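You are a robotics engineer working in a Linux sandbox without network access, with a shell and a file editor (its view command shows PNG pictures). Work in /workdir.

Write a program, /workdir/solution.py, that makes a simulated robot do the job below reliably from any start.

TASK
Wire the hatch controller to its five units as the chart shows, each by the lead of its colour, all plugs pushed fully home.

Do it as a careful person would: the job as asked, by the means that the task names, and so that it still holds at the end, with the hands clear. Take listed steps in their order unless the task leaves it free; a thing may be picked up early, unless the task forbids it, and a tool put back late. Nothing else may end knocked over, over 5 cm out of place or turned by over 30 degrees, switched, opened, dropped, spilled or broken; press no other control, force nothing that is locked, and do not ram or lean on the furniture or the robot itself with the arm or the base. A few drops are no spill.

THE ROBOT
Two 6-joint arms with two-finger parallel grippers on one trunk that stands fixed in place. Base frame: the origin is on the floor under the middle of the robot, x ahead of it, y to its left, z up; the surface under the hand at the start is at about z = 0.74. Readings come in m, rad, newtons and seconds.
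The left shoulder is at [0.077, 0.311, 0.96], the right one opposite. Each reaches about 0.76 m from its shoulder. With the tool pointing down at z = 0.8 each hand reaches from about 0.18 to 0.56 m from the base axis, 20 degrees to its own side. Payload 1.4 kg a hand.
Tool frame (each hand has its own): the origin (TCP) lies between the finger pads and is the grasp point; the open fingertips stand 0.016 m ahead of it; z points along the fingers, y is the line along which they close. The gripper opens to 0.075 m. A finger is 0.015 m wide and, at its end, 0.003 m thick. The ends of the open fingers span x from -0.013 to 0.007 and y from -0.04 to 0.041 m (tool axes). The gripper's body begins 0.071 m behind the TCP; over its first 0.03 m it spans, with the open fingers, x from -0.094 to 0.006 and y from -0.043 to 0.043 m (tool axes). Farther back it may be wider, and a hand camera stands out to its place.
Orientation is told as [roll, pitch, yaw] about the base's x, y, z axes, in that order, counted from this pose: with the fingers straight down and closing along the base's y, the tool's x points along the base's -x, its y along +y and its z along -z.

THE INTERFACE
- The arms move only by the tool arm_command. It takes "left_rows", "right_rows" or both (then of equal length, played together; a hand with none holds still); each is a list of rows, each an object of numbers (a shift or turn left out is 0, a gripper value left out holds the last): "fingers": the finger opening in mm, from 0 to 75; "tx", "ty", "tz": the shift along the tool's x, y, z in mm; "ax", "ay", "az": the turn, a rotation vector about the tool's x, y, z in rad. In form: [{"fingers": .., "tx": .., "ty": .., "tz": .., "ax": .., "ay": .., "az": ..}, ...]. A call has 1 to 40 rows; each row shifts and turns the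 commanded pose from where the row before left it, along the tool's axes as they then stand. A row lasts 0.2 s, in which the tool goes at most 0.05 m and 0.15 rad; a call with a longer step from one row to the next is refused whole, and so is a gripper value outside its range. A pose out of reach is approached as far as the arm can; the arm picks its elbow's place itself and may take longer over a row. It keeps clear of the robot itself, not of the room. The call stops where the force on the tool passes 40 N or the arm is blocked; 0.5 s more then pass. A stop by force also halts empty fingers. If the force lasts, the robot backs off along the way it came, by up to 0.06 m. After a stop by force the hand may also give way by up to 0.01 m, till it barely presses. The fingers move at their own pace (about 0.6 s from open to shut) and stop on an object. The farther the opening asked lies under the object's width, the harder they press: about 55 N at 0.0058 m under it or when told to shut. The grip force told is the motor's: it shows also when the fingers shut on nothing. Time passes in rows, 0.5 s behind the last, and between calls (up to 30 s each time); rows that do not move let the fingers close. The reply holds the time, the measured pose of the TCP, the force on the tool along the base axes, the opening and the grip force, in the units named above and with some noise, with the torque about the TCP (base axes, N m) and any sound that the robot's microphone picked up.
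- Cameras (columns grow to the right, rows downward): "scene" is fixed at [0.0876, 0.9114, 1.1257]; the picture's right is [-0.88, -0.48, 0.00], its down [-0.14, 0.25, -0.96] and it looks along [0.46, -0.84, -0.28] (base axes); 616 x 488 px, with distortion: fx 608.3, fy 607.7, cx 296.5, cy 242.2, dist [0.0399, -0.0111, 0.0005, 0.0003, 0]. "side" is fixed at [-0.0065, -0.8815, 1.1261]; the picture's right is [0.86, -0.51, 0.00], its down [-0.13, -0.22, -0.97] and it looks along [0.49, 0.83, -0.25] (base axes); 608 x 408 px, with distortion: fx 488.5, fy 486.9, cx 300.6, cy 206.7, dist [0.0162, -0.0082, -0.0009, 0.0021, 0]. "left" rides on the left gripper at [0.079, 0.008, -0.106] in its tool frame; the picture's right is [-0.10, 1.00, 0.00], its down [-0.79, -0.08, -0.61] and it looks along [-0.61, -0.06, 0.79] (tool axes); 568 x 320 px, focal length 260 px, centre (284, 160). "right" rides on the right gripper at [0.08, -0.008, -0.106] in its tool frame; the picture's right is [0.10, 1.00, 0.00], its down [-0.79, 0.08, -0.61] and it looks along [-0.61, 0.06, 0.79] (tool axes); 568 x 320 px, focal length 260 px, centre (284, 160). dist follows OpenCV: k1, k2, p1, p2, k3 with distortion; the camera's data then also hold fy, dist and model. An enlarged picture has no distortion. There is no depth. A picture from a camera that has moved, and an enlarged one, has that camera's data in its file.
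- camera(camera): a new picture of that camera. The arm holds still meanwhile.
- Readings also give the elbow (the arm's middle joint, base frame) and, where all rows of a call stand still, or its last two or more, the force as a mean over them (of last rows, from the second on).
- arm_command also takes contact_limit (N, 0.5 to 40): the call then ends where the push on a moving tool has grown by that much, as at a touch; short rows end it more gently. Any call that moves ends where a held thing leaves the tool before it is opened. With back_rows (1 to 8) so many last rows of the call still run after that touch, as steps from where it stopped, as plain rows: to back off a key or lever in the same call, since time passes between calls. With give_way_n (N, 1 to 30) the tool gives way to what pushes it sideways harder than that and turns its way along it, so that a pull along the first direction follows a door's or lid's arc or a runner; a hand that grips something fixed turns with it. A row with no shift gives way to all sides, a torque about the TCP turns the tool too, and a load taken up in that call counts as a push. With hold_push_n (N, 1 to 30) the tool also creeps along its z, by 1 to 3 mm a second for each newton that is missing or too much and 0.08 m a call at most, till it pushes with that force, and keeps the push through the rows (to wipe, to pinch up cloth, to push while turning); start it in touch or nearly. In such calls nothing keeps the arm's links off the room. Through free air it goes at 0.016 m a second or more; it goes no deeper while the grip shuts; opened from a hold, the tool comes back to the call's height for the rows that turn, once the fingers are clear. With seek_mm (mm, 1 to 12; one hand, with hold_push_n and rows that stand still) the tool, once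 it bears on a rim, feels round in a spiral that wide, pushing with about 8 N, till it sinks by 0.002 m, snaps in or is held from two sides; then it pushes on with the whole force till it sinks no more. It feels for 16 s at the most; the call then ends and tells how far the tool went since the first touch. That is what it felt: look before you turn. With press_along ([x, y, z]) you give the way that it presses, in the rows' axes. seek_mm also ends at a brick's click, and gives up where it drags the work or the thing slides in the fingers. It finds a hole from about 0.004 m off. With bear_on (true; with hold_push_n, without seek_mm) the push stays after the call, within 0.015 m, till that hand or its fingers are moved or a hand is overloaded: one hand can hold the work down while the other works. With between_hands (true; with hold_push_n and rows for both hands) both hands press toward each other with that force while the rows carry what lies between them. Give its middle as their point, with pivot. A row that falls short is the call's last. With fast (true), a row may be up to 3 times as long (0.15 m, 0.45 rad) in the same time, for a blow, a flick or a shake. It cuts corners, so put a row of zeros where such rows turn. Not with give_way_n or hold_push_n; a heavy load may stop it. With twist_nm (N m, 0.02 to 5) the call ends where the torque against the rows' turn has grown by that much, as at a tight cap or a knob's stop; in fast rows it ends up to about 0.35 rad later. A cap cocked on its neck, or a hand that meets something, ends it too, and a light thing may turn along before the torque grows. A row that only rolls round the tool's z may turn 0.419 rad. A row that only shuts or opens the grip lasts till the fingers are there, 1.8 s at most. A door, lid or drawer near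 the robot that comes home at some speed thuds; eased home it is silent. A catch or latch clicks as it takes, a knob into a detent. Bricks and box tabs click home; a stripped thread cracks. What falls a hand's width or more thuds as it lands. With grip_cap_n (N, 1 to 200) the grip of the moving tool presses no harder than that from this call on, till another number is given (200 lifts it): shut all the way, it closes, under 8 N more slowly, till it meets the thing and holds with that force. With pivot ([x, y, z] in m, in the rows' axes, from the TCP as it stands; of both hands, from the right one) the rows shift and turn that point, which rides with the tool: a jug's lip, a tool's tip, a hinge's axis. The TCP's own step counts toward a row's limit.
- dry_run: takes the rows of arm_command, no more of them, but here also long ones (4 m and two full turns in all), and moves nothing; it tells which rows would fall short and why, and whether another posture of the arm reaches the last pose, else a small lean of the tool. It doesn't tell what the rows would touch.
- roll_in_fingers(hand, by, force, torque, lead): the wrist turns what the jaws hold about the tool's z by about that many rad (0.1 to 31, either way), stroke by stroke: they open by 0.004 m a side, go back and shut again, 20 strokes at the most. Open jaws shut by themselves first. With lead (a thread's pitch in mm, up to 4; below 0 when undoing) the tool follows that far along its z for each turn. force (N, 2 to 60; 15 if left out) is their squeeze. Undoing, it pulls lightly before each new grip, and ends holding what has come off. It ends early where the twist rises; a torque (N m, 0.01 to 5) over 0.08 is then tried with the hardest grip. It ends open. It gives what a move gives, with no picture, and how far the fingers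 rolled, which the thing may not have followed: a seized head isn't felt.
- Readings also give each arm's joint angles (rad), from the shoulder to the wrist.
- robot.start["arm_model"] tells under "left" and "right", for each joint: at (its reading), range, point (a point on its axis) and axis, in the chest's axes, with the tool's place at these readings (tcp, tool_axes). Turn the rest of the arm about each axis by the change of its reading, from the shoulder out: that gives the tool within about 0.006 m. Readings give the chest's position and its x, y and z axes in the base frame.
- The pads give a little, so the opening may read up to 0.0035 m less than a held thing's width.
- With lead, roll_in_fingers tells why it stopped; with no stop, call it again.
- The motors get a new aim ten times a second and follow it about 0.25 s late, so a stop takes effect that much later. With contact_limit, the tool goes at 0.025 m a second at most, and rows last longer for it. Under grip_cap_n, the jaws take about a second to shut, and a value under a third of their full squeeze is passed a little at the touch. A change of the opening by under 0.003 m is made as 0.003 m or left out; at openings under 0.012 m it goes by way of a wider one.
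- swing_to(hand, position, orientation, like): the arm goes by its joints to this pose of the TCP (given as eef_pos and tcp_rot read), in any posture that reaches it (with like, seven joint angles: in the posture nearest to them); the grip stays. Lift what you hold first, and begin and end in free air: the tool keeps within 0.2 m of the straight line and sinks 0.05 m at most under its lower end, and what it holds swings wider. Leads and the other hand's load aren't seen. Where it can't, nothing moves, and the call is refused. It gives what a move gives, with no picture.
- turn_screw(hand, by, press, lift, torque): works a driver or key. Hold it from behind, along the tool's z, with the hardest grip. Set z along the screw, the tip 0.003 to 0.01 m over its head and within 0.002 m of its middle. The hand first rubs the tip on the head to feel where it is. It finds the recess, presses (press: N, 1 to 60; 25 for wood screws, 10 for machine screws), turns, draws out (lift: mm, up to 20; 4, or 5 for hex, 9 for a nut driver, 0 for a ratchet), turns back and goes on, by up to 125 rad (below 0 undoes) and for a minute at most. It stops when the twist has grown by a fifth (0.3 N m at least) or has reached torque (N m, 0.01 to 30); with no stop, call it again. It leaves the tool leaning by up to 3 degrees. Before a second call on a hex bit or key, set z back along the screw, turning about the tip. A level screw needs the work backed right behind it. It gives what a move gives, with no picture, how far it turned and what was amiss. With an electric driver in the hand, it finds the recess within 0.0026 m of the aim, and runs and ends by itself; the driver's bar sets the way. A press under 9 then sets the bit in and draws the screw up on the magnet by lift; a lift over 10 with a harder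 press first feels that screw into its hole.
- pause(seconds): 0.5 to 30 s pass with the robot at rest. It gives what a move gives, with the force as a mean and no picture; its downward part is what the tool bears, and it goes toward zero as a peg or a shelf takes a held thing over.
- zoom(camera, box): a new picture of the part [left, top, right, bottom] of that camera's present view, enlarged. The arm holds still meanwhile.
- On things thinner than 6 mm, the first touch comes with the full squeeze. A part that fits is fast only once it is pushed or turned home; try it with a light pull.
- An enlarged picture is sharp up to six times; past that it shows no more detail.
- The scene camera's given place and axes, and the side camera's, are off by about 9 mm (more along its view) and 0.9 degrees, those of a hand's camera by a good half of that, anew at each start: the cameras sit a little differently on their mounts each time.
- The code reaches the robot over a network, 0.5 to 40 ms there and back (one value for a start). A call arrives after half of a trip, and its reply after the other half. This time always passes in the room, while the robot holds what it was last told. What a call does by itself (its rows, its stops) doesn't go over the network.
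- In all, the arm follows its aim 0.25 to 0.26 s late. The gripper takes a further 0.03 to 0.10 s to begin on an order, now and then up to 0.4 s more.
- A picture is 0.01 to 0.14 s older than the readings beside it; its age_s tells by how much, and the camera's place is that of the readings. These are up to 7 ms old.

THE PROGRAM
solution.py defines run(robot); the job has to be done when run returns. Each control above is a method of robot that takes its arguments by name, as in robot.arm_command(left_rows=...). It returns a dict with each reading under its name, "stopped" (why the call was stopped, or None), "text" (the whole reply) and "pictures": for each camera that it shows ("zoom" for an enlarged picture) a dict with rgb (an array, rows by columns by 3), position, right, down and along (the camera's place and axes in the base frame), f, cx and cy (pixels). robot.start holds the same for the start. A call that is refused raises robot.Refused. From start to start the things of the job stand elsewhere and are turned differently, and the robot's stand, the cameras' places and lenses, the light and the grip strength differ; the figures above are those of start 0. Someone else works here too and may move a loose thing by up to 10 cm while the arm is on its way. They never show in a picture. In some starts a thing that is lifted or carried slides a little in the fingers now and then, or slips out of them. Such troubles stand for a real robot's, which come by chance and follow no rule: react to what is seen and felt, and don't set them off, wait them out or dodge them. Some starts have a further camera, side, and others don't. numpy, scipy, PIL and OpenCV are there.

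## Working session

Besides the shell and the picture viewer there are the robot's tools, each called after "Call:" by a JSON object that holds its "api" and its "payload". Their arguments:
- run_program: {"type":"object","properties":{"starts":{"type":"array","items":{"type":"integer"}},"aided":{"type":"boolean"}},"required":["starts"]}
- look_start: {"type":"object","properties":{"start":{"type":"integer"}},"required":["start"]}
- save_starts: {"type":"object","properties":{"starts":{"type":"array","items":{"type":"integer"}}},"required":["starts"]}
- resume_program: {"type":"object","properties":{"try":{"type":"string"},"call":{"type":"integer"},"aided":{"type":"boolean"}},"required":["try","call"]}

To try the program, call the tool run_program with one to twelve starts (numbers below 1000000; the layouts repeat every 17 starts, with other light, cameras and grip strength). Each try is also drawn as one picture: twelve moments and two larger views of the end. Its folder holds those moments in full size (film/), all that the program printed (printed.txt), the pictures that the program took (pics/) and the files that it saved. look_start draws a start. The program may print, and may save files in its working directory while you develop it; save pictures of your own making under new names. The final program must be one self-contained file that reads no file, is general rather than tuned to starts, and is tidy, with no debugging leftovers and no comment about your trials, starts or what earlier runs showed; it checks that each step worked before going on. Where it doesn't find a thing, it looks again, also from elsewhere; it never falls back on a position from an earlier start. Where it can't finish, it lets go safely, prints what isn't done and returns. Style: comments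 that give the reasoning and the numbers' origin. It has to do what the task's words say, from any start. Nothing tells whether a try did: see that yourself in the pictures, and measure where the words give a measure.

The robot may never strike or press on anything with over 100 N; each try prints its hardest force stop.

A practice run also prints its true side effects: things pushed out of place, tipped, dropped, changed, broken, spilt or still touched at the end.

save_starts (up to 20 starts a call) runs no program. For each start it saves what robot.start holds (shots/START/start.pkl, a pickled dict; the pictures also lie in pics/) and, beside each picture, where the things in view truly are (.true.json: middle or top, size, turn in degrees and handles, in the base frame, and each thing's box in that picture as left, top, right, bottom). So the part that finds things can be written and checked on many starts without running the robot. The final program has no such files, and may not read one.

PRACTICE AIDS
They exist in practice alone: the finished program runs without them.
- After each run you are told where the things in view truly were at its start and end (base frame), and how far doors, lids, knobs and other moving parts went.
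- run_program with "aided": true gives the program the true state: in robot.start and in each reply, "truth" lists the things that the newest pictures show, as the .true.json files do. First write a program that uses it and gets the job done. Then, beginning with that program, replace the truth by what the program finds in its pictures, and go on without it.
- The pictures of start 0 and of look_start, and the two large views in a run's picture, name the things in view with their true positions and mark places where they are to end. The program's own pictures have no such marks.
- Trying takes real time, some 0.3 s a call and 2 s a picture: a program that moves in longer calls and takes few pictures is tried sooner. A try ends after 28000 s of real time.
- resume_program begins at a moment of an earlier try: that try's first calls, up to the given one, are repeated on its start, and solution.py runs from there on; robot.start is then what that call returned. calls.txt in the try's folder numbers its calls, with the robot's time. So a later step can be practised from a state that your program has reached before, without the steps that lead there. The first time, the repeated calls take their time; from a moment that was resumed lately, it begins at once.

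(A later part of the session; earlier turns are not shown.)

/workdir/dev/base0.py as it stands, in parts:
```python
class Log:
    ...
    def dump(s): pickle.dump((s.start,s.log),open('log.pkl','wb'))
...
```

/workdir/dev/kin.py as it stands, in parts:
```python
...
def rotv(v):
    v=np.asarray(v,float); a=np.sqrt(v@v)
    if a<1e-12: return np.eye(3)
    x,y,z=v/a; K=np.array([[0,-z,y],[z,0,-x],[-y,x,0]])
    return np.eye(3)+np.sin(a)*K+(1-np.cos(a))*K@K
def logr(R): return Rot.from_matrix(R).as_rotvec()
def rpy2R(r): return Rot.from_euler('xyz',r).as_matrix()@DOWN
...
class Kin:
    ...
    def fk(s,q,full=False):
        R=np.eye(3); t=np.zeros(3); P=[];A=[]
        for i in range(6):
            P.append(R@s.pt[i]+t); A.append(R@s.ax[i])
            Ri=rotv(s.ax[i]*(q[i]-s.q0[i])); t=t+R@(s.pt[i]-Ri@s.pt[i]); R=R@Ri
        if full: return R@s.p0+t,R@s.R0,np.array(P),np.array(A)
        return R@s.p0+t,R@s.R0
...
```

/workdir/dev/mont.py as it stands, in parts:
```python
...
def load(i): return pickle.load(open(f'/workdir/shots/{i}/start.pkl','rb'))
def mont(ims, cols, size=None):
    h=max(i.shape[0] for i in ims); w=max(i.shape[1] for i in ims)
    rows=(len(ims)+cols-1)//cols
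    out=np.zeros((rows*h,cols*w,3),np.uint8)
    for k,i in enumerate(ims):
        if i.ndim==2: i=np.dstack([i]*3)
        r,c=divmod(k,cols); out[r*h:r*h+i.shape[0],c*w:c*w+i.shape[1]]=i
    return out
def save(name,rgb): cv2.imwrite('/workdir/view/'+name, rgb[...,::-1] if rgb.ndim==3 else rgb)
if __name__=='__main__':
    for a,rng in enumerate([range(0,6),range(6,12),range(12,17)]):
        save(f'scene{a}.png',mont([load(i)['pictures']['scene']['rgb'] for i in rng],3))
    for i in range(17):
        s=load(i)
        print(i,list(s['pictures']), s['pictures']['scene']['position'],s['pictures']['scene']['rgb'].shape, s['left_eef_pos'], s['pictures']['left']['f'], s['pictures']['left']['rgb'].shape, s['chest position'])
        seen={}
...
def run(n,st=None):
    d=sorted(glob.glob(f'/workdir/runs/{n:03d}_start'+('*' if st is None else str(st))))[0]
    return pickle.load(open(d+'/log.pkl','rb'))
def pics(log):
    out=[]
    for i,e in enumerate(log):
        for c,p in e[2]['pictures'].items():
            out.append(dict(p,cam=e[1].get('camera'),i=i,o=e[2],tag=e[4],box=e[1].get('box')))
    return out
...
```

```bash
cd /workdir; cat > dev/sfm.py <<'E'
import sys; sys.path.insert(0,'/workdir/dev')
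from mont import *; from kin import *
import scipy.sparse as sp, scipy.sparse.linalg as spl
def stations(s,l):
    last=s; S=[]; cur={}
    for n,k,o,_,tag in l:
        if 'left_eef_pos' in o: last=o; cur={}
        elif k.get('camera') in('left','right'):
            c=k['camera']; p=list(o['pictures'].values())[0]
            if c not in cur:
                cur[c]=dict(cam=c,pics=[],o={a:b for a,b in last.items() if a!='pictures'},tag=tag,C=np.array(p['position']),R=Rot.from_matrix(np.stack([p['right'],p['down'],p['along']],1)).as_matrix(),truth=o.get('truth')); S.append(cur[c])
            cur[c]['pics'].append(p)
    return S
def skew(v):
    K=np.zeros(v.shape[:-1]+(3,3)); K[...,0,1]=-v[...,2];K[...,0,2]=v[...,1];K[...,1,0]=v[...,2];K[...,1,2]=-v[...,0];K[...,2,0]=-v[...,1];K[...,2,1]=v[...,0]; return K
def sfm(S):
    sift=cv2.SIFT_create(contrastThreshold=0.015); masks={}
    for c in('left','right'):
        A=np.array([st['pics'][0]['rgb'].mean(2) for st in S if st['cam']==c]); masks[c]=cv2.dilate((np.percentile(A,80,axis=0)<70).astype(np.uint8),np.ones((9,9)))
    for st in S:
        X=[];Dd=[]
        for p in st['pics'][1:] or st['pics']:
            kp,de=sift.detectAndCompute(cv2.cvtColor(p['rgb'],cv2.COLOR_RGB2GRAY),None)
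            if not kp: continue
            uv=np.array([k.pt for k in kp])+0.25; x=(uv-[p['cx'],p['cy']])/p['f']
            f=(x*260.1+[284,160]).astype(int); ok=masks[st['cam']][f[:,1].clip(0,319),f[:,0].clip(0,567)]==0
            X.append(x[ok]);Dd.append(de[ok])
        st['x']=np.vstack(X); d=np.vstack(Dd); st['d']=np.sqrt(d/d.sum(1,keepdims=True))
    par={}
    def find(a):
        while par.setdefault(a,a)!=a: par[a]=par[par[a]]; a=par[a]
        return a
    for i in range(len(S)):
        for j in range(i):
            if min(len(S[i]['d']),len(S[j]['d']))<20: continue
            M=2-2*S[i]['d']@S[j]['d'].T; o=np.argpartition(M,1,axis=1)[:,:2]; a=np.arange(len(M))
            ok=(M[a,o[:,0]]<0.5*M[a,o[:,1]])&(M.argmin(0)[o[:,0]]==a); a=a[ok]; b=o[ok,0]
            if len(a)<20: continue
            E,inl=cv2.findEssentialMat(S[i]['x'][a],S[j]['x'][b],np.eye(3),cv2.USAC_DEFAULT,0.99,0.0015)
            if inl is None or inl.sum()<20: continue
            for u,v in zip(a[inl[:,0]>0],b[inl[:,0]>0]): par[find((i,u))]=find((j,v))
    tr={}
    for k in list(par): tr.setdefault(find(k),[]).append(k)
    tr=[t for t in tr.values() if len(t)>=4 and len({a for a,_ in t})==len(t)]
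    ci=np.array([a for t in tr for a,_ in t]); pi=np.array([n for n,t in enumerate(tr) for _ in t]); x=np.array([S[a]['x'][b] for t in tr for a,b in t])
    C=np.array([st['C'] for st in S]); R=np.array([st['R'] for st in S]); C0=C.copy(); R0=R.copy()
    ray=np.einsum('nij,nj->ni',R[ci],np.c_[x,np.ones(len(x))]); hit=C[ci]+ray*((0.56-C[ci,0])/ray[:,0].clip(0.3))[:,None]
    P=np.stack([np.bincount(pi,hit[:,k])/np.bincount(pi) for k in range(3)],1); nc=len(S); P0=P.copy()
    for it in range(45):
        sc=max(0.001,0.1*0.8**it)
        d=P[pi]-C[ci]; y=np.einsum('nji,nj->ni',R[ci],d); z=y[:,2].clip(0.03); r=y[:,:2]/z[:,None]-x
        w=1/np.sqrt(1+(r**2).sum(1)/sc**2)/sc
        Jp=np.zeros((len(x),2,3)); Jp[:,0,0]=Jp[:,1,1]=1/z; Jp[:,:,2]=-y[:,:2]/z[:,None]**2
        A=Jp@R[ci].transpose(0,2,1)*w[:,None,None]; blk=np.concatenate([-A,A@skew(d),A],2)
        col=np.concatenate([ci[:,None]*6+np.arange(6),nc*6+pi[:,None]*3+np.arange(3)],1)
        J=sp.csr_matrix((blk.ravel(),(np.repeat(np.arange(2*len(x)),9),np.repeat(col,2,0).ravel())),shape=(2*len(x),nc*6+3*len(P)))
        pw=np.r_[np.tile([1/0.02**2]*3+[1/0.2**2]*3,nc),np.full(3*len(P),1.0)]
        pr=np.r_[np.c_[C-C0,Rot.from_matrix(R@R0.transpose(0,2,1)).as_rotvec()].ravel(),0*P.ravel()]
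        H=(J.T@J+sp.diags(pw+np.r_[np.zeros(nc*6),np.full(3*len(P),300.)])).tocsc(); g=J.T@(r*w[:,None]).ravel()+pw*pr
        dx=-spl.spsolve(H,g,permc_spec='MMD_AT_PLUS_A'); dc=dx[:nc*6].reshape(-1,6)
        C+=dc[:,:3]; R=Rot.from_rotvec(dc[:,3:]).as_matrix()@R; P+=dx[nc*6:].reshape(-1,3)
    e=np.linalg.norm(r,axis=1); print('tracks',len(tr),'obs',len(x),'med px',np.median(e)*520,'inl',(e<0.003).mean())
    for i,st in enumerate(S):
        st['Ct']=C[i]; st['Rt']=R[i]; st['n']=int(((ci==i)&(e<0.003)).sum()); del st['d']
    return P
if __name__=='__main__':
    np.set_printoptions(precision=1,suppress=True,linewidth=200)
    for k in map(int,sys.argv[1:]):
        s,l=run(4,k); S=stations(s,l)[:58]; P=sfm(S)
        pickle.dump((s,S,P),open(f'/workdir/dev/sfm{k}.pkl','wb'))
E
time python3 dev/sfm.py 0 12 13 16; python3 - <<'E'
import sys; sys.path.insert(0,'/workdir/dev')
from sfm import *
np.set_printoptions(precision=1,suppress=True,linewidth=200)
s,S,P=pickle.load(open('/workdir/dev/sfm0.pkl','rb'))
for c in ('left',):
  for st in S:
    if st['cam']==c: print(c,st['n'],(st['Ct']-st['C'])*1e3,np.degrees(logr(st['Rt']@st['R'].T)),np.degrees(logr(st['R'].T@st['Rt'])),np.degrees(st['o'][c+'_joint angles']))
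E
```

```text
tracks 1107 obs 8750 med px 0.2639192815687333 inl 0.8381714285714286
tracks 884 obs 6396 med px 0.27410967394655883 inl 0.8280175109443402
tracks 929 obs 6845 med px 0.2412293115864072 inl 0.858436815193572
tracks 800 obs 5754 med px 0.23458437011718425 inl 0.921793534932221
left 88 [ 1.9 -2.1 -0.7] [2.2 1.8 0.6] [2.6 0.6 1. ] [ 19.4   9.8   0.  111.4  34.1  97.5  -6.2]
left 64 [-2.1 -5.9 -1.9] [1.6 1.3 0.1] [1.9 0.6 0.6] [  4.6  12.    0.  125.9  26.3  79.4 -13.9]
left 106 [ 2.  -0.  -2.7] [1.8 1.8 0.3] [2.3 0.9 1. ] [ 20.2  29.6   0.  109.   27.1  95.5   9.6]
left 166 [ 7.8 -0.8 -0.4] [3.  1.3 0.7] [2.3 1.3 2. ] [ 41.3  20.    0.  113.   16.  104.3  20.3]
left 157 [6.9 3.3 1.8] [2.7 2.4 0.9] [2.  1.3 2.9] [ 46.4  16.7   0.  102.8  50.2 126.4  55.6]
left 97 [ 3.7  4.1 -3.3] [ 2.   2.3 -0. ] [1.5 1.5 2.2] [ 32.   29.6   0.   95.3  44.8 103.7  53.7]
left 69 [-2.2 -2.2 -2. ] [1.5 2.4 0.2] [2.5 0.5 1.1] [  5.8  11.3   0.  124.9  27.  100.5   1.7]
left 42 [ 6.6 -0.7 -2.5] [2.3 1.5 0.2] [2.  1.1 1.5] [ 38.6  33.3   0.  105.2  29.6 101.2  28.4]
left 117 [-1.7 -0.6 -3.4] [1.7 2.2 0. ] [1.9 1.3 1.6] [  3.9  -0.5   0.  116.1  45.3  89.6  19.6]
left 188 [ 2.8  2.6 -0.5] [2.4 2.3 0.7] [1.9 1.6 2.3] [ 26.3  11.4   0.  128.7  10.3 105.9  34.7]
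left 170 [ 4.9  3.6 -0. ] [2.5 2.3 0.7] [2.1 1.4 2.4] [ 34.3  16.3   0.  113.2  27.6 114.5  39. ]
left 166 [ 7.3  2.8 -2.5] [2.7 1.8 0.6] [1.3 1.9 2.4] [ 39.1  16.8   0.  114.3  23.8 105.3  51. ]
left 166 [ 6.7 -0.3 -0.7] [3.2 1.5 0.8] [2.3 1.2 2.5] [ 39.5  13.7   0.  111.6  22.6 110.   22.1]
left 57 [-6.2 -7.2 -3. ] [1.6 1.1 0.6] [1.8 0.7 0.4] [ -9.2  15.2   0.  124.3  19.8  76.1 -33.7]
left 91 [ 4.8  4.2 -1.3] [1.8 2.5 0.3] [1.9 1.3 2.1] [ 36.5  35.4   0.  101.9  41.5 111.2  57.8]
left 98 [ 1.9 -5.8 -1.5] [2.4 1.  0.4] [2.1 1.  1.2] [ 25.3  10.1   0.  131.4  11.4  87.8   1.7]
left 131 [-1.5 -2.3 -1.4] [2.2 1.7 0.7] [2.3 1.1 1.3] [  6.5   2.8   0.  124.1  20.   87.   -5.2]
left 84 [-3.4 -4.6 -2.7] [1.6 1.5 0.2] [1.7 1.  0.9] [ -6.9   7.5   0.  129.5  22.8  76.1  -6.7]
left 114 [-5.3 -1.7 -4.8] [ 1.1  1.7 -0.2] [1.7 0.8 0.8] [-11.1  21.8   0.  110.3  36.9  77.7  -2.2]
left 94 [ 6.6 -3.5 -1.2] [2.4 1.  0.3] [2.2 0.7 1.2] [ 37.8  25.7   0.  104.2  26.8  97.4   4.8]
left 95 [ 1.4 -1.3 -3.4] [ 2.   1.8 -0.1] [1.6 1.4 1.5] [ 16.3   3.5   0.  114.5  44.5  85.9  26.8]
left 63 [-4.  -3.5 -3.8] [ 1.4  1.5 -0. ] [1.8 0.8 0.7] [ -3.9  26.9   0.  114.9  26.1  76.   -9.7]
left 243 [ 4.3  2.  -1. ] [2.6 2.  0.6] [2.2 1.4 2. ] [ 29.7  28.    0.  118.4   6.6 104.6  26.3]
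left 270 [ 3.7  1.5 -1.9] [2.6 2.  0.6] [2.2 1.4 2. ] [ 29.2  27.9   0.  119.5   6.  104.2  25.9]
left 253 [ 3.5  0.5 -1.2] [2.6 2.  0.4] [2.2 1.2 2.1] [ 30.3  28.6   0.  117.8   7.7 104.9  27. ]
left 261 [ 4.   1.2 -1.3] [2.6 1.9 0.6] [2.1 1.3 2.2] [ 29.9  26.3   0.  117.8   7.6 104.5  26.3]
left 204 [ 3.   0.2 -1.9] [2.6 2.  0.3] [2.2 1.1 2.1] [ 29.8  29.8   0.  119.    6.1 104.3  26.3]
left 256 [ 4.1  2.3 -1.7] [2.6 2.  0.7] [2.3 1.4 2. ] [ 29.1  28.3   0.  117.4   7.5 104.   25.9]
left 270 [ 3.6  0.3 -0.7] [2.5 1.9 0.4] [2.2 1.2 2.1] [ 30.2  26.4   0.  119.3   6.3 104.6  26.7]
real	1m44.452s
user	2m32.898s
sys	0m4.423s
```

```bash
cd /workdir; cat > dev/kfit.py <<'E'
import sys; sys.path.insert(0,'/workdir/dev')
from sfm import *
from scipy.optimize import least_squares
np.set_printoptions(precision=2,suppress=True,linewidth=220)
def grav(k,q):
    p,R,P,A=k.fk(q,True)
    com=[P[1],(P[1]+P[2])/2,(P[2]+P[3])/2,P[3]*.5+P[4]*.5,P[5],P[5]*.55+p*.45]; m=[0,1.5,1.0,0.45,0.4,0.7]
    return np.array([sum(m[j]*A[i]@np.cross(com[j]-P[i],[0,0,-9.81]) for j in range(i,6)) for i in range(6)])
for n in [0,12,13,16]:
    s,S,P=pickle.load(open(f'/workdir/dev/sfm{n}.pkl','rb'))
    K={c:Kin(s,c) for c in('left','right')}
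    S=[st for st in S if st['n']>50]
    for st in S:
        c=st['cam']; o=st['o']; st['p']=np.array(o[c+'_eef_pos']); st['Rr']=rpy2R(o[c+'_tcp_rot']); st['q']=np.array(o[c+'_joint angles'])[[0,1,3,4,5,6]]
        st['fk']=K[c].fk(st['q']); st['g']=grav(K[c],st['q'])
    if n==0: print('fk vs read',np.std([st['fk'][0]-st['p'] for st in S],0)*1e3,'g',S[0]['g'],np.std([st['g'] for st in S],0))
    for mode in ['off','off+flex','off+gain','off+flex+base']:
        def res(x,det=False):
            Rw=rotv(x[:3]); out=[]
            for st in S:
                c=st['cam']; a=x[7:37] if c=='left' else x[37:]
                dq=a[:6]+('flex' in mode)*a[12:18]*st['g']+('gain' in mode)*a[18:24]*(st['q']-K[c].q0)
                p,R=K[c].fk(st['q']+dq); p0,R0=st['fk']; D=R@R0.T
                C=p+D@(st['C']-p0)+R@a[6:9]; Rc=D@st['R']@rotv(a[9:12])
                if 'base' in mode: B=rotv(a[24:27]); C=B@(C-K[c].pt[0])+K[c].pt[0]+a[27:30]; Rc=B@Rc
                Ct=(1+x[6])*Rw@(st['Ct']-[.3,0,.9])+[.3,0,.9]+x[3:6]
                out.append(np.r_[(Ct-C)*1e3,np.degrees(logr(Rw@st['Rt']@Rc.T))*4])
            if det: return np.array(out)
            pr=np.r_[np.full(7,1.),np.tile(np.r_[[.05]*6,[.004]*3,[.007]*3,[.02]*6,[.03]*6,[.01]*3,[.005]*3],2)]
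            return np.r_[np.ravel(out),0.4*x/pr]
        f=least_squares(res,np.zeros(67),loss='soft_l1',x_scale=0.01,max_nfev=25); r=res(f.x,True); x=f.x
        print(n,mode,len(S),'mad mm',1.48*np.median(abs(r[:,:3]),0),'deg',1.48*np.median(abs(r[:,3:]),0)/4,'scale',round(x[6],4))
        for a in (x[7:37],x[37:]):
            print('    off',np.degrees(a[:6]),'cam',a[6:9]*1e3,np.degrees(a[9:12]),*( ['flex deg/Nm',np.degrees(a[12:18])] if 'flex' in mode else []),*(['gain%',a[18:24]*100] if 'gain' in mode else []))
        if mode=='off+flex': pickle.dump(x,open(f'/workdir/dev/kfit{n}.pkl','wb'))
E
time python3 dev/kfit.py
```

```text
fk vs read [0.33 0.28 0.28] g [ 0.    6.98  5.52  0.68 -0.11  0.02] [0.   1.48 0.42 0.21 0.12 0.02]
0 off 55 mad mm [0.57 0.68 0.47] deg [0.12 0.11 0.12] scale 0.0025
    off [-1.52  0.77  0.14  0.84  0.25 -2.53] cam [-6.71 -0.02  6.03] [0.76 0.62 0.53]
    off [ 1.26  0.88  0.08 -2.93 -0.56  3.36] cam [ 2.89 -2.2  -2.79] [-0.15 -0.07  0.09]
0 off+flex 55 mad mm [0.51 0.62 0.37] deg [0.09 0.09 0.13] scale 0.0007
    off [-1.36  0.22  0.02  0.9   0.35 -2.41] cam [-6.61 -0.17  7.54] [0.53 0.61 0.52] flex deg/Nm [-0.    0.05  0.04  0.35  1.22  1.78]
    off [ 1.34  0.13  0.19 -3.   -0.38  3.53] cam [ 3.15 -2.05 -1.73] [-0.2  -0.01  0.12] flex deg/Nm [0.   0.06 0.05 0.15 0.96 0.49]
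0 off+gain 55 mad mm [0.49 0.55 0.31] deg [0.08 0.07 0.12] scale -0.0025
    off [-0.98  0.76  0.04  1.    0.32 -2.23] cam [-7.18 -0.68  7.11] [0.44 0.62 0.55] gain% [-0.64 -0.15 -0.3  -0.6  -1.7  -0.22]
    off [ 1.51  0.72  0.47 -3.18 -0.35  3.49] cam [ 2.82 -1.43 -2.45] [-0.25  0.05  0.15] gain% [-0.52 -0.26 -1.14 -0.89 -1.23 -0.11]
0 off+flex+base 55 mad mm [0.46 0.58 0.28] deg [0.06 0.06 0.13] scale 0.0035
    off [-1.2  -0.17 -0.21  1.32  0.3  -2.43] cam [-6.73 -0.36  7.05] [0.31 0.58 0.52] flex deg/Nm [-0.    0.03  0.01  0.34  0.44  1.95]
    off [ 1.08  0.85  0.09 -3.05 -0.52  3.51] cam [ 3.77 -1.58 -1.5 ] [-0.06 -0.07  0.05] flex deg/Nm [-0.    0.04  0.02  0.18  1.1  -0.04]
12 off 48 mad mm [0.56 0.71 0.4 ] deg [0.09 0.09 0.1 ] scale 0.0197
    off [ 1.5   0.64 -0.34  0.27  0.64 -1.48] cam [ 7.86 -5.08 -4.4 ] [ 0.39 -0.2   0.07]
    off [-2.09  1.18  0.02  3.65 -0.22 -2.87] cam [7.37 3.83 0.45] [-0.27 -0.13 -0.27]
12 off+flex 48 mad mm [0.52 0.54 0.4 ] deg [0.08 0.1  0.11] scale 0.0189
    off [ 1.61  0.54  0.01  0.43  0.66 -1.41] cam [ 8.14 -5.16 -3.17] [ 0.25 -0.19  0.07] flex deg/Nm [ 0.    0.   -0.09  0.42  0.8   0.99]
    off [-2.02  0.55  0.21  3.62 -0.07 -2.76] cam [7.63 3.72 1.36] [-0.21 -0.1  -0.24] flex deg/Nm [ 0.    0.05 -0.    0.26  0.82  0.8 ]
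12 off+gain 48 mad mm [0.4  0.51 0.38] deg [0.08 0.1  0.1 ] scale 0.0183
    off [ 1.79  0.94 -0.9   0.59  0.66 -1.41] cam [ 7.61 -4.9  -3.2 ] [ 0.1  -0.18  0.06] gain% [-0.63 -0.04  0.47 -0.45 -1.42  0.01]
    off [-2.14  1.03  0.14  3.72  0.01 -2.73] cam [7.52 3.5  0.82] [-0.18 -0.06 -0.21] gain% [-0.2   0.56  0.21  0.05 -1.1  -0.22]
12 off+flex+base 48 mad mm [0.37 0.54 0.32] deg [0.07 0.09 0.11] scale 0.0129
    off [ 1.45  0.06  0.26 -0.04  0.73 -1.43] cam [ 7.75 -4.52 -2.67] [ 0.18 -0.19  0.05] flex deg/Nm [-0.    0.03 -0.01  0.41  0.7   1.27]
    off [-1.68 -0.04  0.83  3.62  0.07 -2.63] cam [ 6.12  1.82 -0.1 ] [-0.01 -0.02 -0.14] flex deg/Nm [-0.    0.08 -0.02  0.19  0.95  0.06]
13 off 44 mad mm [0.45 0.77 0.46] deg [0.1  0.08 0.1 ] scale 0.0397
    off [ 0.79  0.12 -0.35  1.01 -1.89  0.75] cam [  9.81   3.83 -13.68] [ 0.08 -0.22 -0.24]
    off [-1.27  0.73 -0.15  3.79  0.64 -3.71] cam [-8.64 -3.97  0.77] [-0.36 -0.09 -0.02]
13 off+flex 44 mad mm [0.36 0.6  0.39] deg [0.09 0.09 0.13] scale 0.0377
    off [ 0.94 -0.44 -0.28  1.03 -1.82  0.82] cam [  9.98   3.79 -12.66] [-0.07 -0.24 -0.27] flex deg/Nm [0.   0.05 0.   0.41 0.67 1.57]
    off [-1.08 -0.42  0.3   3.57  0.88 -3.45] cam [-8.64 -3.83  2.19] [-0.27 -0.03  0.03] flex deg/Nm [ 0.    0.08 -0.    0.4   0.71  0.11]
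13 off+gain 44 mad mm [0.36 0.61 0.43] deg [0.08 0.08 0.11] scale 0.035
    off [ 1.46  0.18 -0.48  1.12 -1.82  0.91] cam [  9.42   3.54 -13.37] [-0.14 -0.25 -0.28] gain% [-0.74 -0.17 -0.49 -0.68 -1.19 -0.21]
    off [-1.07  0.11  0.46  3.6   1.05 -3.48] cam [-9.02 -3.14  0.99] [-0.29  0.1   0.11] gain% [-0.27  0.55 -0.54 -0.55 -1.05  0.12]
13 off+flex+base 44 mad mm [0.4  0.65 0.36] deg [0.08 0.08 0.13] scale 0.0409
    off [ 0.81 -0.27 -0.54  1.18 -1.81  0.79] cam [ 10.39   3.58 -12.61] [-0.09 -0.23 -0.26] flex deg/Nm [ 0.    0.04 -0.01  0.42  0.63  1.6 ]
    off [-1.01  0.09  0.16  3.6   0.86 -3.51] cam [-8.12 -3.01  1.56] [-0.14 -0.06 -0.03] flex deg/Nm [-0.    0.07 -0.04  0.42  0.91 -0.19]
16 off 30 mad mm [0.47 0.69 0.57] deg [0.08 0.13 0.12] scale -0.0504
    off [0.56 0.23 1.09 5.07 2.11 2.93] cam [ 1.92 -1.39 -4.25] [ 0.23 -0.24 -0.28]
    off [ 3.02  1.9  -0.67  1.91 -3.32  2.44] cam [ 0.38  0.97 -0.03] [ 0.09 -0.    0.03]
16 off+flex 30 mad mm [0.51 0.53 0.66] deg [0.05 0.08 0.13] scale -0.0507
    off [-0.57  0.15  1.11  4.99  2.2   3.  ] cam [ 2.5  -1.26 -2.87] [ 0.14 -0.24 -0.25] flex deg/Nm [-0.    0.03 -0.02  0.46  0.68  1.42]
    off [ 3.28  0.62 -0.14  2.3  -3.86  1.66] cam [ 0.39  0.29 -0.47] [0.07 0.   0.04] flex deg/Nm [-0.    0.4  -0.74  0.26  0.08 -0.  ]
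16 off+gain 30 mad mm [0.43 0.58 0.66] deg [0.07 0.08 0.1 ] scale -0.0548
    off [0.61 0.36 1.1  4.97 2.2  2.98] cam [ 1.72 -1.35 -3.44] [ 0.04 -0.27 -0.29] gain% [-0.55 -0.29 -0.5  -0.88 -1.   -0.11]
    off [ 1.82  1.74 -0.84  1.25 -3.28  1.96] cam [0.22 0.62 0.25] [0.08 0.01 0.03] gain% [ 2.28  1.16  0.62 -1.11 -0.54  1.41]
16 off+flex+base 30 mad mm [0.51 0.53 0.66] deg [0.05 0.08 0.13] scale -0.0507
    off [-0.44  0.15  1.11  4.99  2.2   3.  ] cam [ 2.5  -1.26 -2.87] [ 0.14 -0.24 -0.25] flex deg/Nm [ 0.    0.03 -0.02  0.46  0.68  1.42]
    off [ 2.95  0.6  -0.17  2.27 -3.69  1.46] cam [ 0.34  0.17 -0.45] [0.07 0.01 0.04] flex deg/Nm [ 0.    0.39 -0.74  0.26  0.08 -0.  ]
real	2m15.548s
user	2m35.878s
sys	0m0.284s
```

```bash
cd /workdir
cat > dev/rowtex.py <<'E'
import sys; sys.path.insert(0,'/workdir/dev')
from sfm import *
np.set_printoptions(precision=2,suppress=True,linewidth=220)
def world(n):
    s,S,P=pickle.load(open(f'/workdir/dev/sfm{n}.pkl','rb')); x=pickle.load(open(f'/workdir/dev/kfit{n}.pkl','rb'))
    Rw=rotv(x[:3]); T=lambda X:(1+x[6])*(X-[.3,0,.9])@Rw.T+[.3,0,.9]+x[3:6]
    for st in S: st['Ct']=T(st['Ct']); st['Rt']=Rw@st['Rt']
    return s,[st for st in S if st['n']>50],T(P)
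if __name__=='__main__':
  ims=[]
  for n in [0,12,13]:
    s,S,P=world(n); Q=P[(P[:,2]<0.79)&(P[:,2]>0.742)&(P[:,0]>0.45)&(P[:,0]<0.58)]
    best=0; rng=np.random.default_rng(0)
    for _ in range(2000):
        a=Q[rng.choice(len(Q),2,replace=False)]; d=a[1]-a[0]; nn=np.array([d[1],-d[0],0]); nn/=np.linalg.norm(nn)+1e-12
        k=abs((Q-a[0])@nn)<0.0012
        if k.sum()>best: best=k.sum(); K=k
    A=np.c_[np.ones(K.sum()),Q[K,1],Q[K,2]-0.77]; c=np.linalg.lstsq(A,Q[K,0],rcond=None)[0]; print(n,len(Q),best,c*[1e3,57.3,57.3])
    res=(Q[:,0]-c[0]-c[1]*Q[:,1])*1e3
    print([ (round(y,2),round(float(np.median(res[abs(Q[:,1]-y)<0.02])),1)) for y in np.arange(-0.3,0.3,0.04).tolist() if (abs(Q[:,1]-y)<0.02).sum()>3])
    yy,zz=np.meshgrid(0.32-np.arange(1860)/3000,0.83-np.arange(300)/3000); X=np.stack([c[0]+c[1]*yy,yy,zz],-1)
    st_=[]
    for st in S:
        y=(X-st['Ct'])@st['Rt']
        for p in st['pics'][1:]:
            u=(y[...,0]/y[...,2]*p['f']+p['cx']-.5).astype(np.float32); v=(y[...,1]/y[...,2]*p['f']+p['cy']-.5).astype(np.float32)
            g=cv2.remap(p['rgb'].mean(2).astype(np.float32),u,v,cv2.INTER_LINEAR,borderValue=np.nan); g[y[...,2]>0.27]=np.nan; st_.append(g)
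    ims.append(np.nan_to_num(np.nanmedian(st_,0)*1.5).clip(0,255).astype(np.uint8))
  save('a.png',mont(ims,1))
  s,l=run(4,13); P=pics(l)[-20:]
  save('b.png',mont([(up(P[i])*1.5).clip(0,255).astype(np.uint8) for i in [4,5,7,12,13,15,16,17,19]],3))
E
python3 dev/rowtex.py 2>&1 | grep -v Warn
```

```text
0 379 331 [503.69  -1.56   0.74]
[(-0.3, 0.2), (-0.26, 0.0), (-0.18, -0.0), (-0.14, 0.1), (-0.1, -0.1), (-0.06, 0.2), (-0.02, 0.3), (0.02, 0.2), (0.06, 0.2), (0.1, 0.2), (0.14, -0.4), (0.18, 0.0), (0.22, 0.1), (0.26, -0.0)]
12 273 207 [495.7    1.45   0.5 ]
[(-0.3, 1.9), (-0.26, -0.2), (-0.22, 0.2), (-0.18, -24.7), (-0.14, -0.2), (-0.06, 0.7), (-0.02, 0.1), (0.02, -1.1), (0.06, 0.1), (0.1, 0.3), (0.14, 0.5), (0.18, -0.2), (0.22, 0.2), (0.26, 0.1)]
13 279 172 [493.57   1.21   0.7 ]
[(-0.3, -0.3), (-0.26, 0.4), (-0.22, 0.2), (-0.18, 0.0), (-0.14, -0.5), (-0.1, -0.2), (-0.06, -0.6), (-0.02, 0.1), (0.06, -3.4), (0.1, 1.1), (0.14, -0.2), (0.18, -0.0), (0.22, 0.2), (0.26, -0.4)]
```

View /workdir/view/a.png

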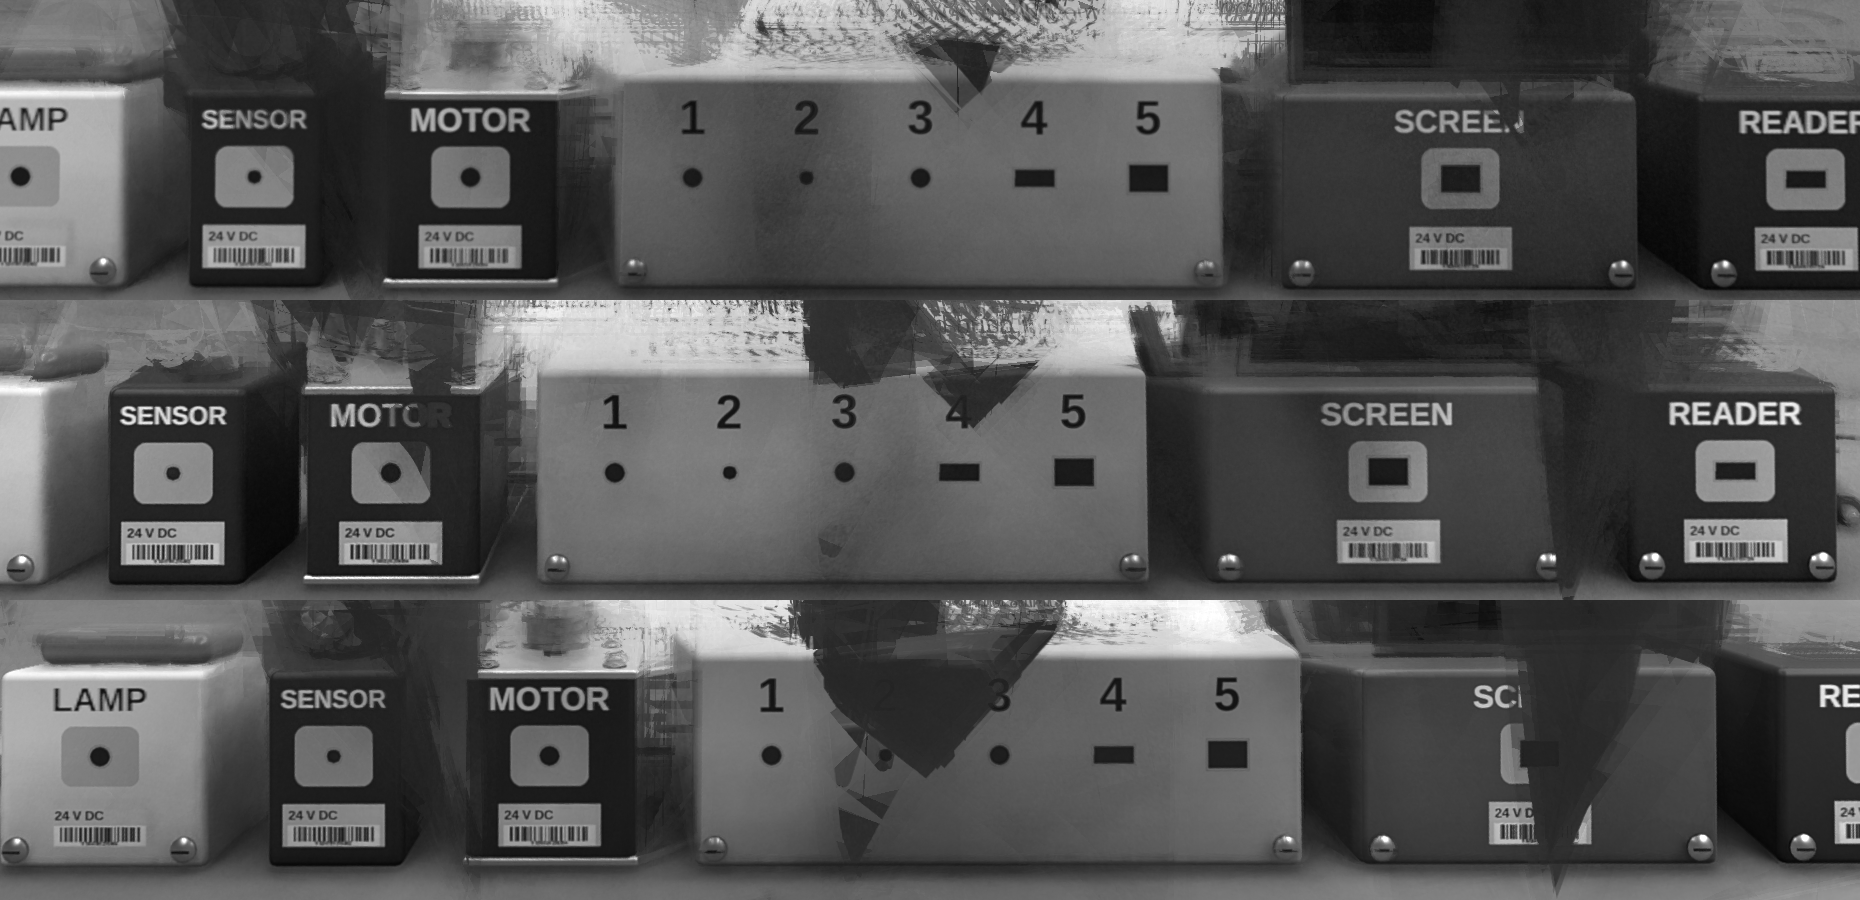

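View /workdir/view/b.png

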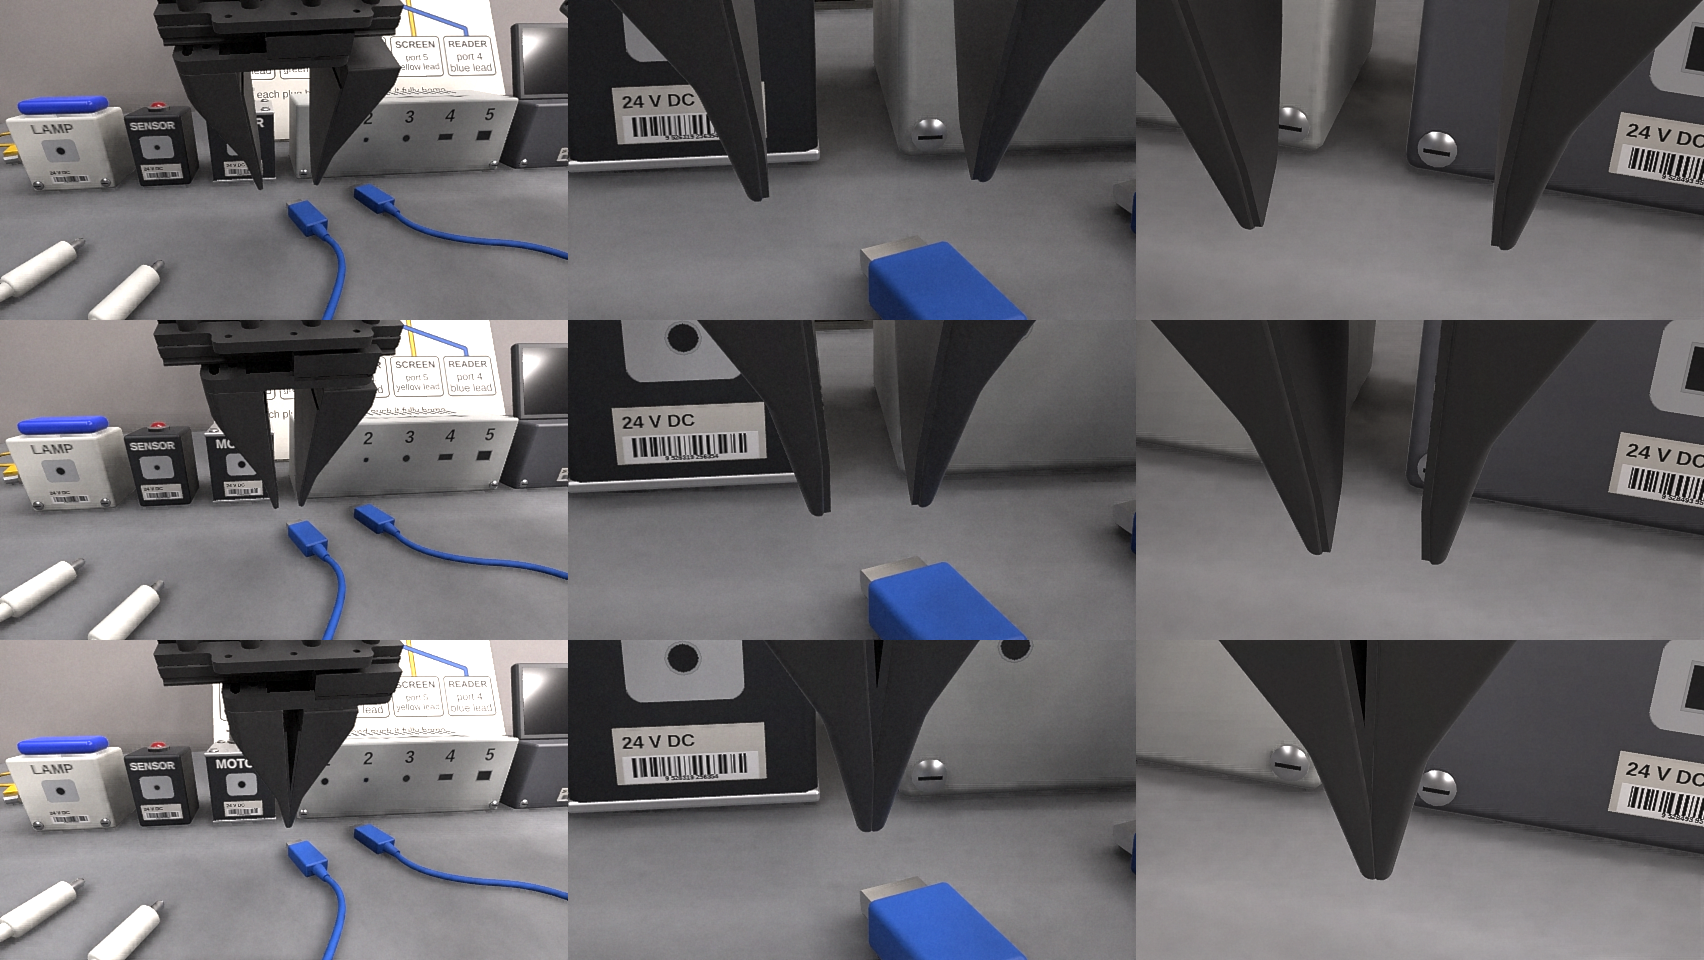

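```bash
cd /workdir; cat > dev/rowtex2.py <<'E'
import sys; sys.path.insert(0,'/workdir/dev')
from rowtex import *
import warnings; warnings.simplefilter('ignore')
U=np.array([-300,-222,-150,-76,-38,0,38,76,180,295.]); K=6
uu,vv=np.meshgrid((np.arange(680*K)+.5)/K-345,40-(np.arange(80*K)+.5)/K)
def rect(st,p,o,eu,ev,uu=uu,vv=vv):
    X=o+uu[...,None]*eu+vv[...,None]*ev; y=(X-st['Ct'])@st['Rt']
    u=(y[...,0]/y[...,2]*p['f']+p['cx']-.5).astype(np.float32); v=(y[...,1]/y[...,2]*p['f']+p['cy']-.5).astype(np.float32)
    g=cv2.remap(p['rgb'].mean(2).astype(np.float32),u,v,cv2.INTER_CUBIC,borderValue=np.nan); g[y[...,2]>0.27]=np.nan
    m=cv2.remap(st['mask'],(y[...,0]/y[...,2]*260.1+284).astype(np.float32),(y[...,1]/y[...,2]*260.1+160).astype(np.float32),0); g[m>0]=np.nan
    return g
T=[]
for n,c,(px,py) in [(0,(.50369,-1.56/57.3),(920,178)),(12,(.4957,1.45/57.3),(845,172)),(13,(.49357,1.21/57.3),(1000,155))]:
    s,S,P=world(n)
    for cam in('left','right'):
        A=np.array([st['pics'][0]['rgb'].mean(2) for st in S if st['cam']==cam]); m=cv2.dilate((np.percentile(A,75,axis=0)<58).astype(np.uint8),np.ones((7,7)))
        for st in S:
            if st['cam']==cam: st['mask']=m
    y=0.32-px/3000; o=np.array([c[0]+c[1]*y,y,0.83-py/3000]); eu=-np.array([c[1],1,0])/1e3; ev=np.array([0,0,1e-3])
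    for it in range(2):
        g=np.nanmedian([rect(st,p,o,eu,ev) for st in S for p in st['pics'][1:]],0); M=[]
        for u in U:
            k=(abs(uu-u)<8.5)&(abs(vv)<7); w=g[k]; w=w<(np.percentile(w,85)+np.percentile(w,2))/2
            if w.sum(): M.append((u,uu[k][w].mean(),vv[k][w].mean(),uu[k][w].std()*4,vv[k][w].std()*4))
        M=np.array(M); a=np.polyfit(M[:,0],M[:,1],1); b=np.polyfit(M[:,0],M[:,2],1)
        o=o+a[1]*eu+b[1]*ev; eu=a[0]*eu+b[0]*ev; ev=ev*a[0]
    print(n,np.linalg.norm(eu)*1e3,o); print(M.T); T.append(g/np.nanmedian(g[(abs(uu)<60)&(abs(vv+12)<5)]))
g=np.nan_to_num(np.nanmedian(T,0)); np.save('/workdir/dev/tex.npy',g)
im=np.dstack([(g*170).clip(0,255).astype(np.uint8)]*3); im[::60,:,0]=200; im[:,30::60,0]=200
save('a.png',mont([im[:,:1360],im[:,1360:2720],im[:,2720:]],1))
E
python3 dev/rowtex2.py
```

```text
bash:  1356 Killed                     python3 dev/rowtex2.py
```

View /workdir/view/a.png

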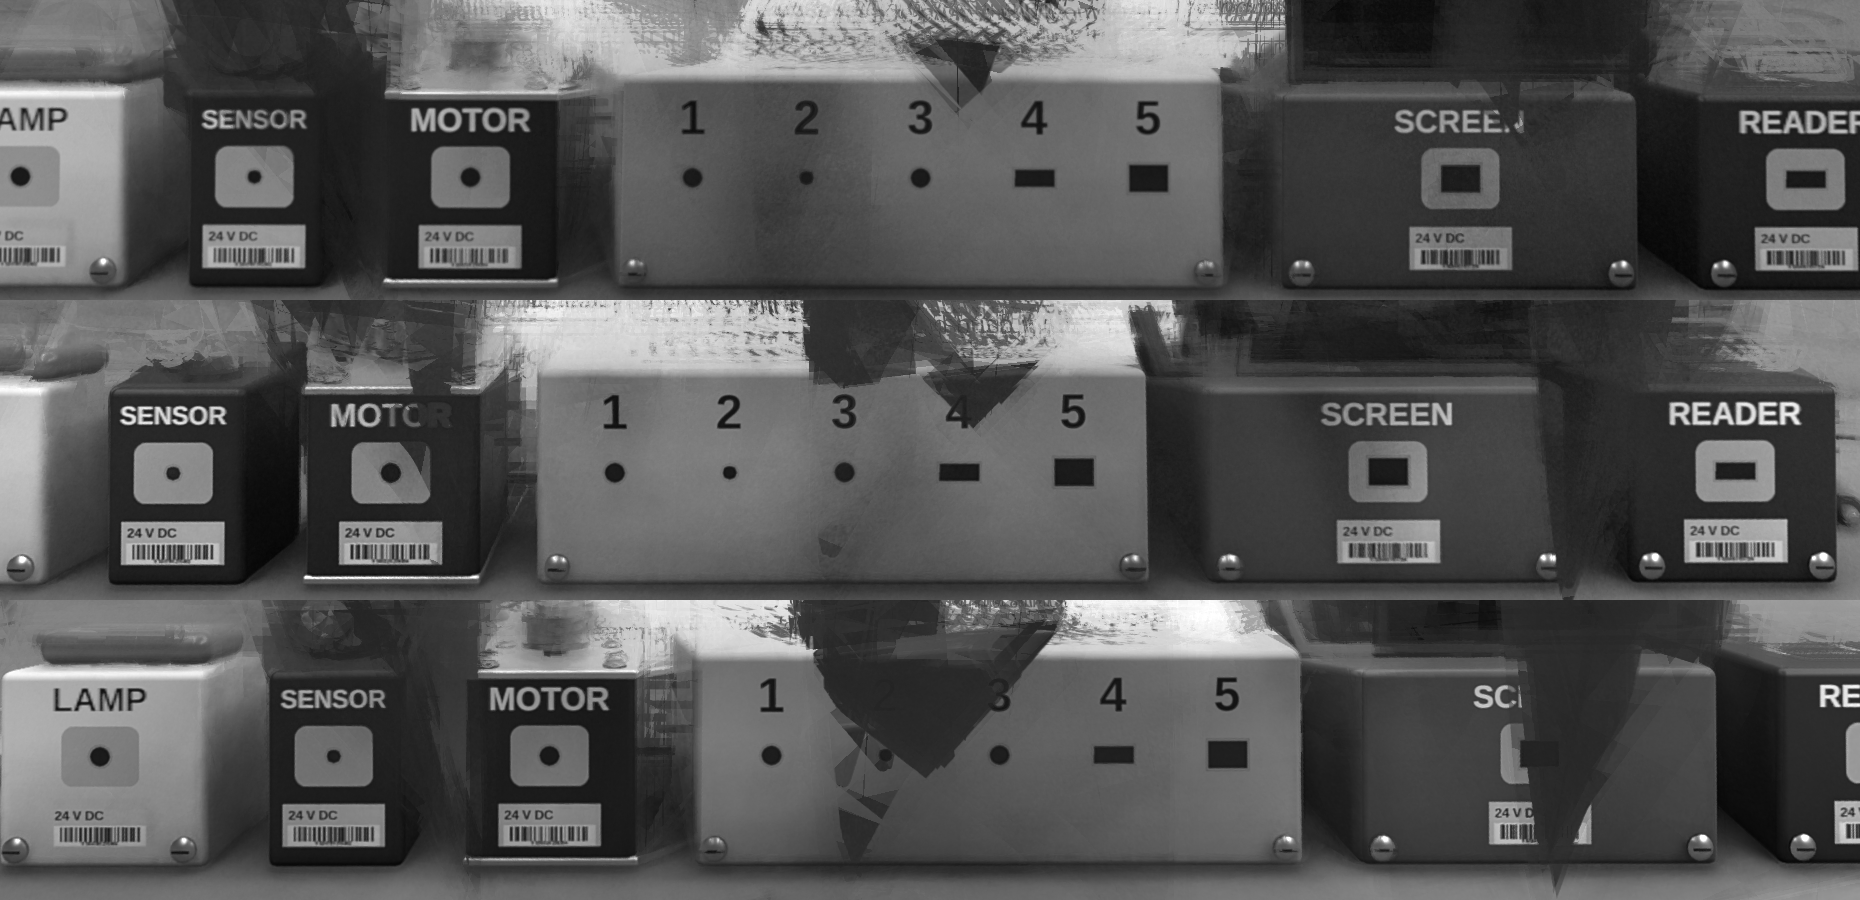

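```bash
cd /workdir; sed -i "s|g=np.nanmedian(\[rect(st,p,o,eu,ev) for st in S for p in st\['pics'\]\[1:\]\],0); M=\[\]|g=np.hstack([np.nanmedian([np.full((480,240),np.nan,np.float32)]+[rect(st,p,o,eu,ev,uu[:,a:a+240],vv[:,a:a+240]) for st in S for p in st['pics'][1:] if np.isfinite(rect(st,p,o,eu,ev,uu[::30,a:a+240:30],vv[::30,a:a+240:30])).any()],0) for a in range(0,4080,240)]); M=[]|" dev/rowtex2.py; time python3 dev/rowtex2.py
```

```text
0 1.0006455838161568 [0.5  0.01 0.77]
[[-300.   -222.   -150.    -76.    -38.      0.     38.     76.    180.    295.  ]
 [-300.   -221.99 -150.    -76.    -38.02   -0.02   38.04   75.98  179.99  295.04]
 [   0.01    0.01    0.01   -0.04    0.03   -0.01   -0.01   -0.      0.      0.02]
 [   6.51    4.51    6.51    6.47    4.73    6.5    15.26   14.95   14.97   15.27]
 [   6.37    4.37    6.48    6.37    4.59    6.38    6.53   10.37   10.38    6.59]]
12 1.0078533515046453 [0.5  0.04 0.77]
[[-300.   -222.   -150.    -76.    -38.      0.     38.     76.    180.    295.  ]
 [-300.17 -222.05 -150.    -75.92  -37.9     0.1    38.09   76.04  179.96  294.87]
 [   0.05   -0.02    0.03   -0.01   -0.01    0.     -0.01    0.      0.     -0.  ]
 [   6.59    4.63    6.54    6.51    4.55    6.54   15.19   14.92   15.     15.28]
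 [   6.45    4.52    6.45    6.44    4.36    6.46    6.54   10.38   10.38    6.53]]
13 1.0006220472674439 [ 0.49 -0.01  0.78]
[[-300.   -222.   -150.    -76.    -38.      0.     38.     76.    180.    295.  ]
 [-299.86 -221.95 -150.03  -76.05  -38.07   -0.08   38.03   75.98  179.98  295.2 ]
 [   0.03    0.03    0.01   -0.01   -0.03   -0.06   -0.01   -0.      0.02    0.04]
 [   6.53    4.57    6.54    6.55    4.6     6.62   15.33   14.99   15.05   15.3 ]
 [   6.41    4.43    6.44    6.41    4.47    6.52    6.55   10.38   10.44    6.63]]
real	1m20.409s
user	1m20.469s
sys	0m3.019s
```

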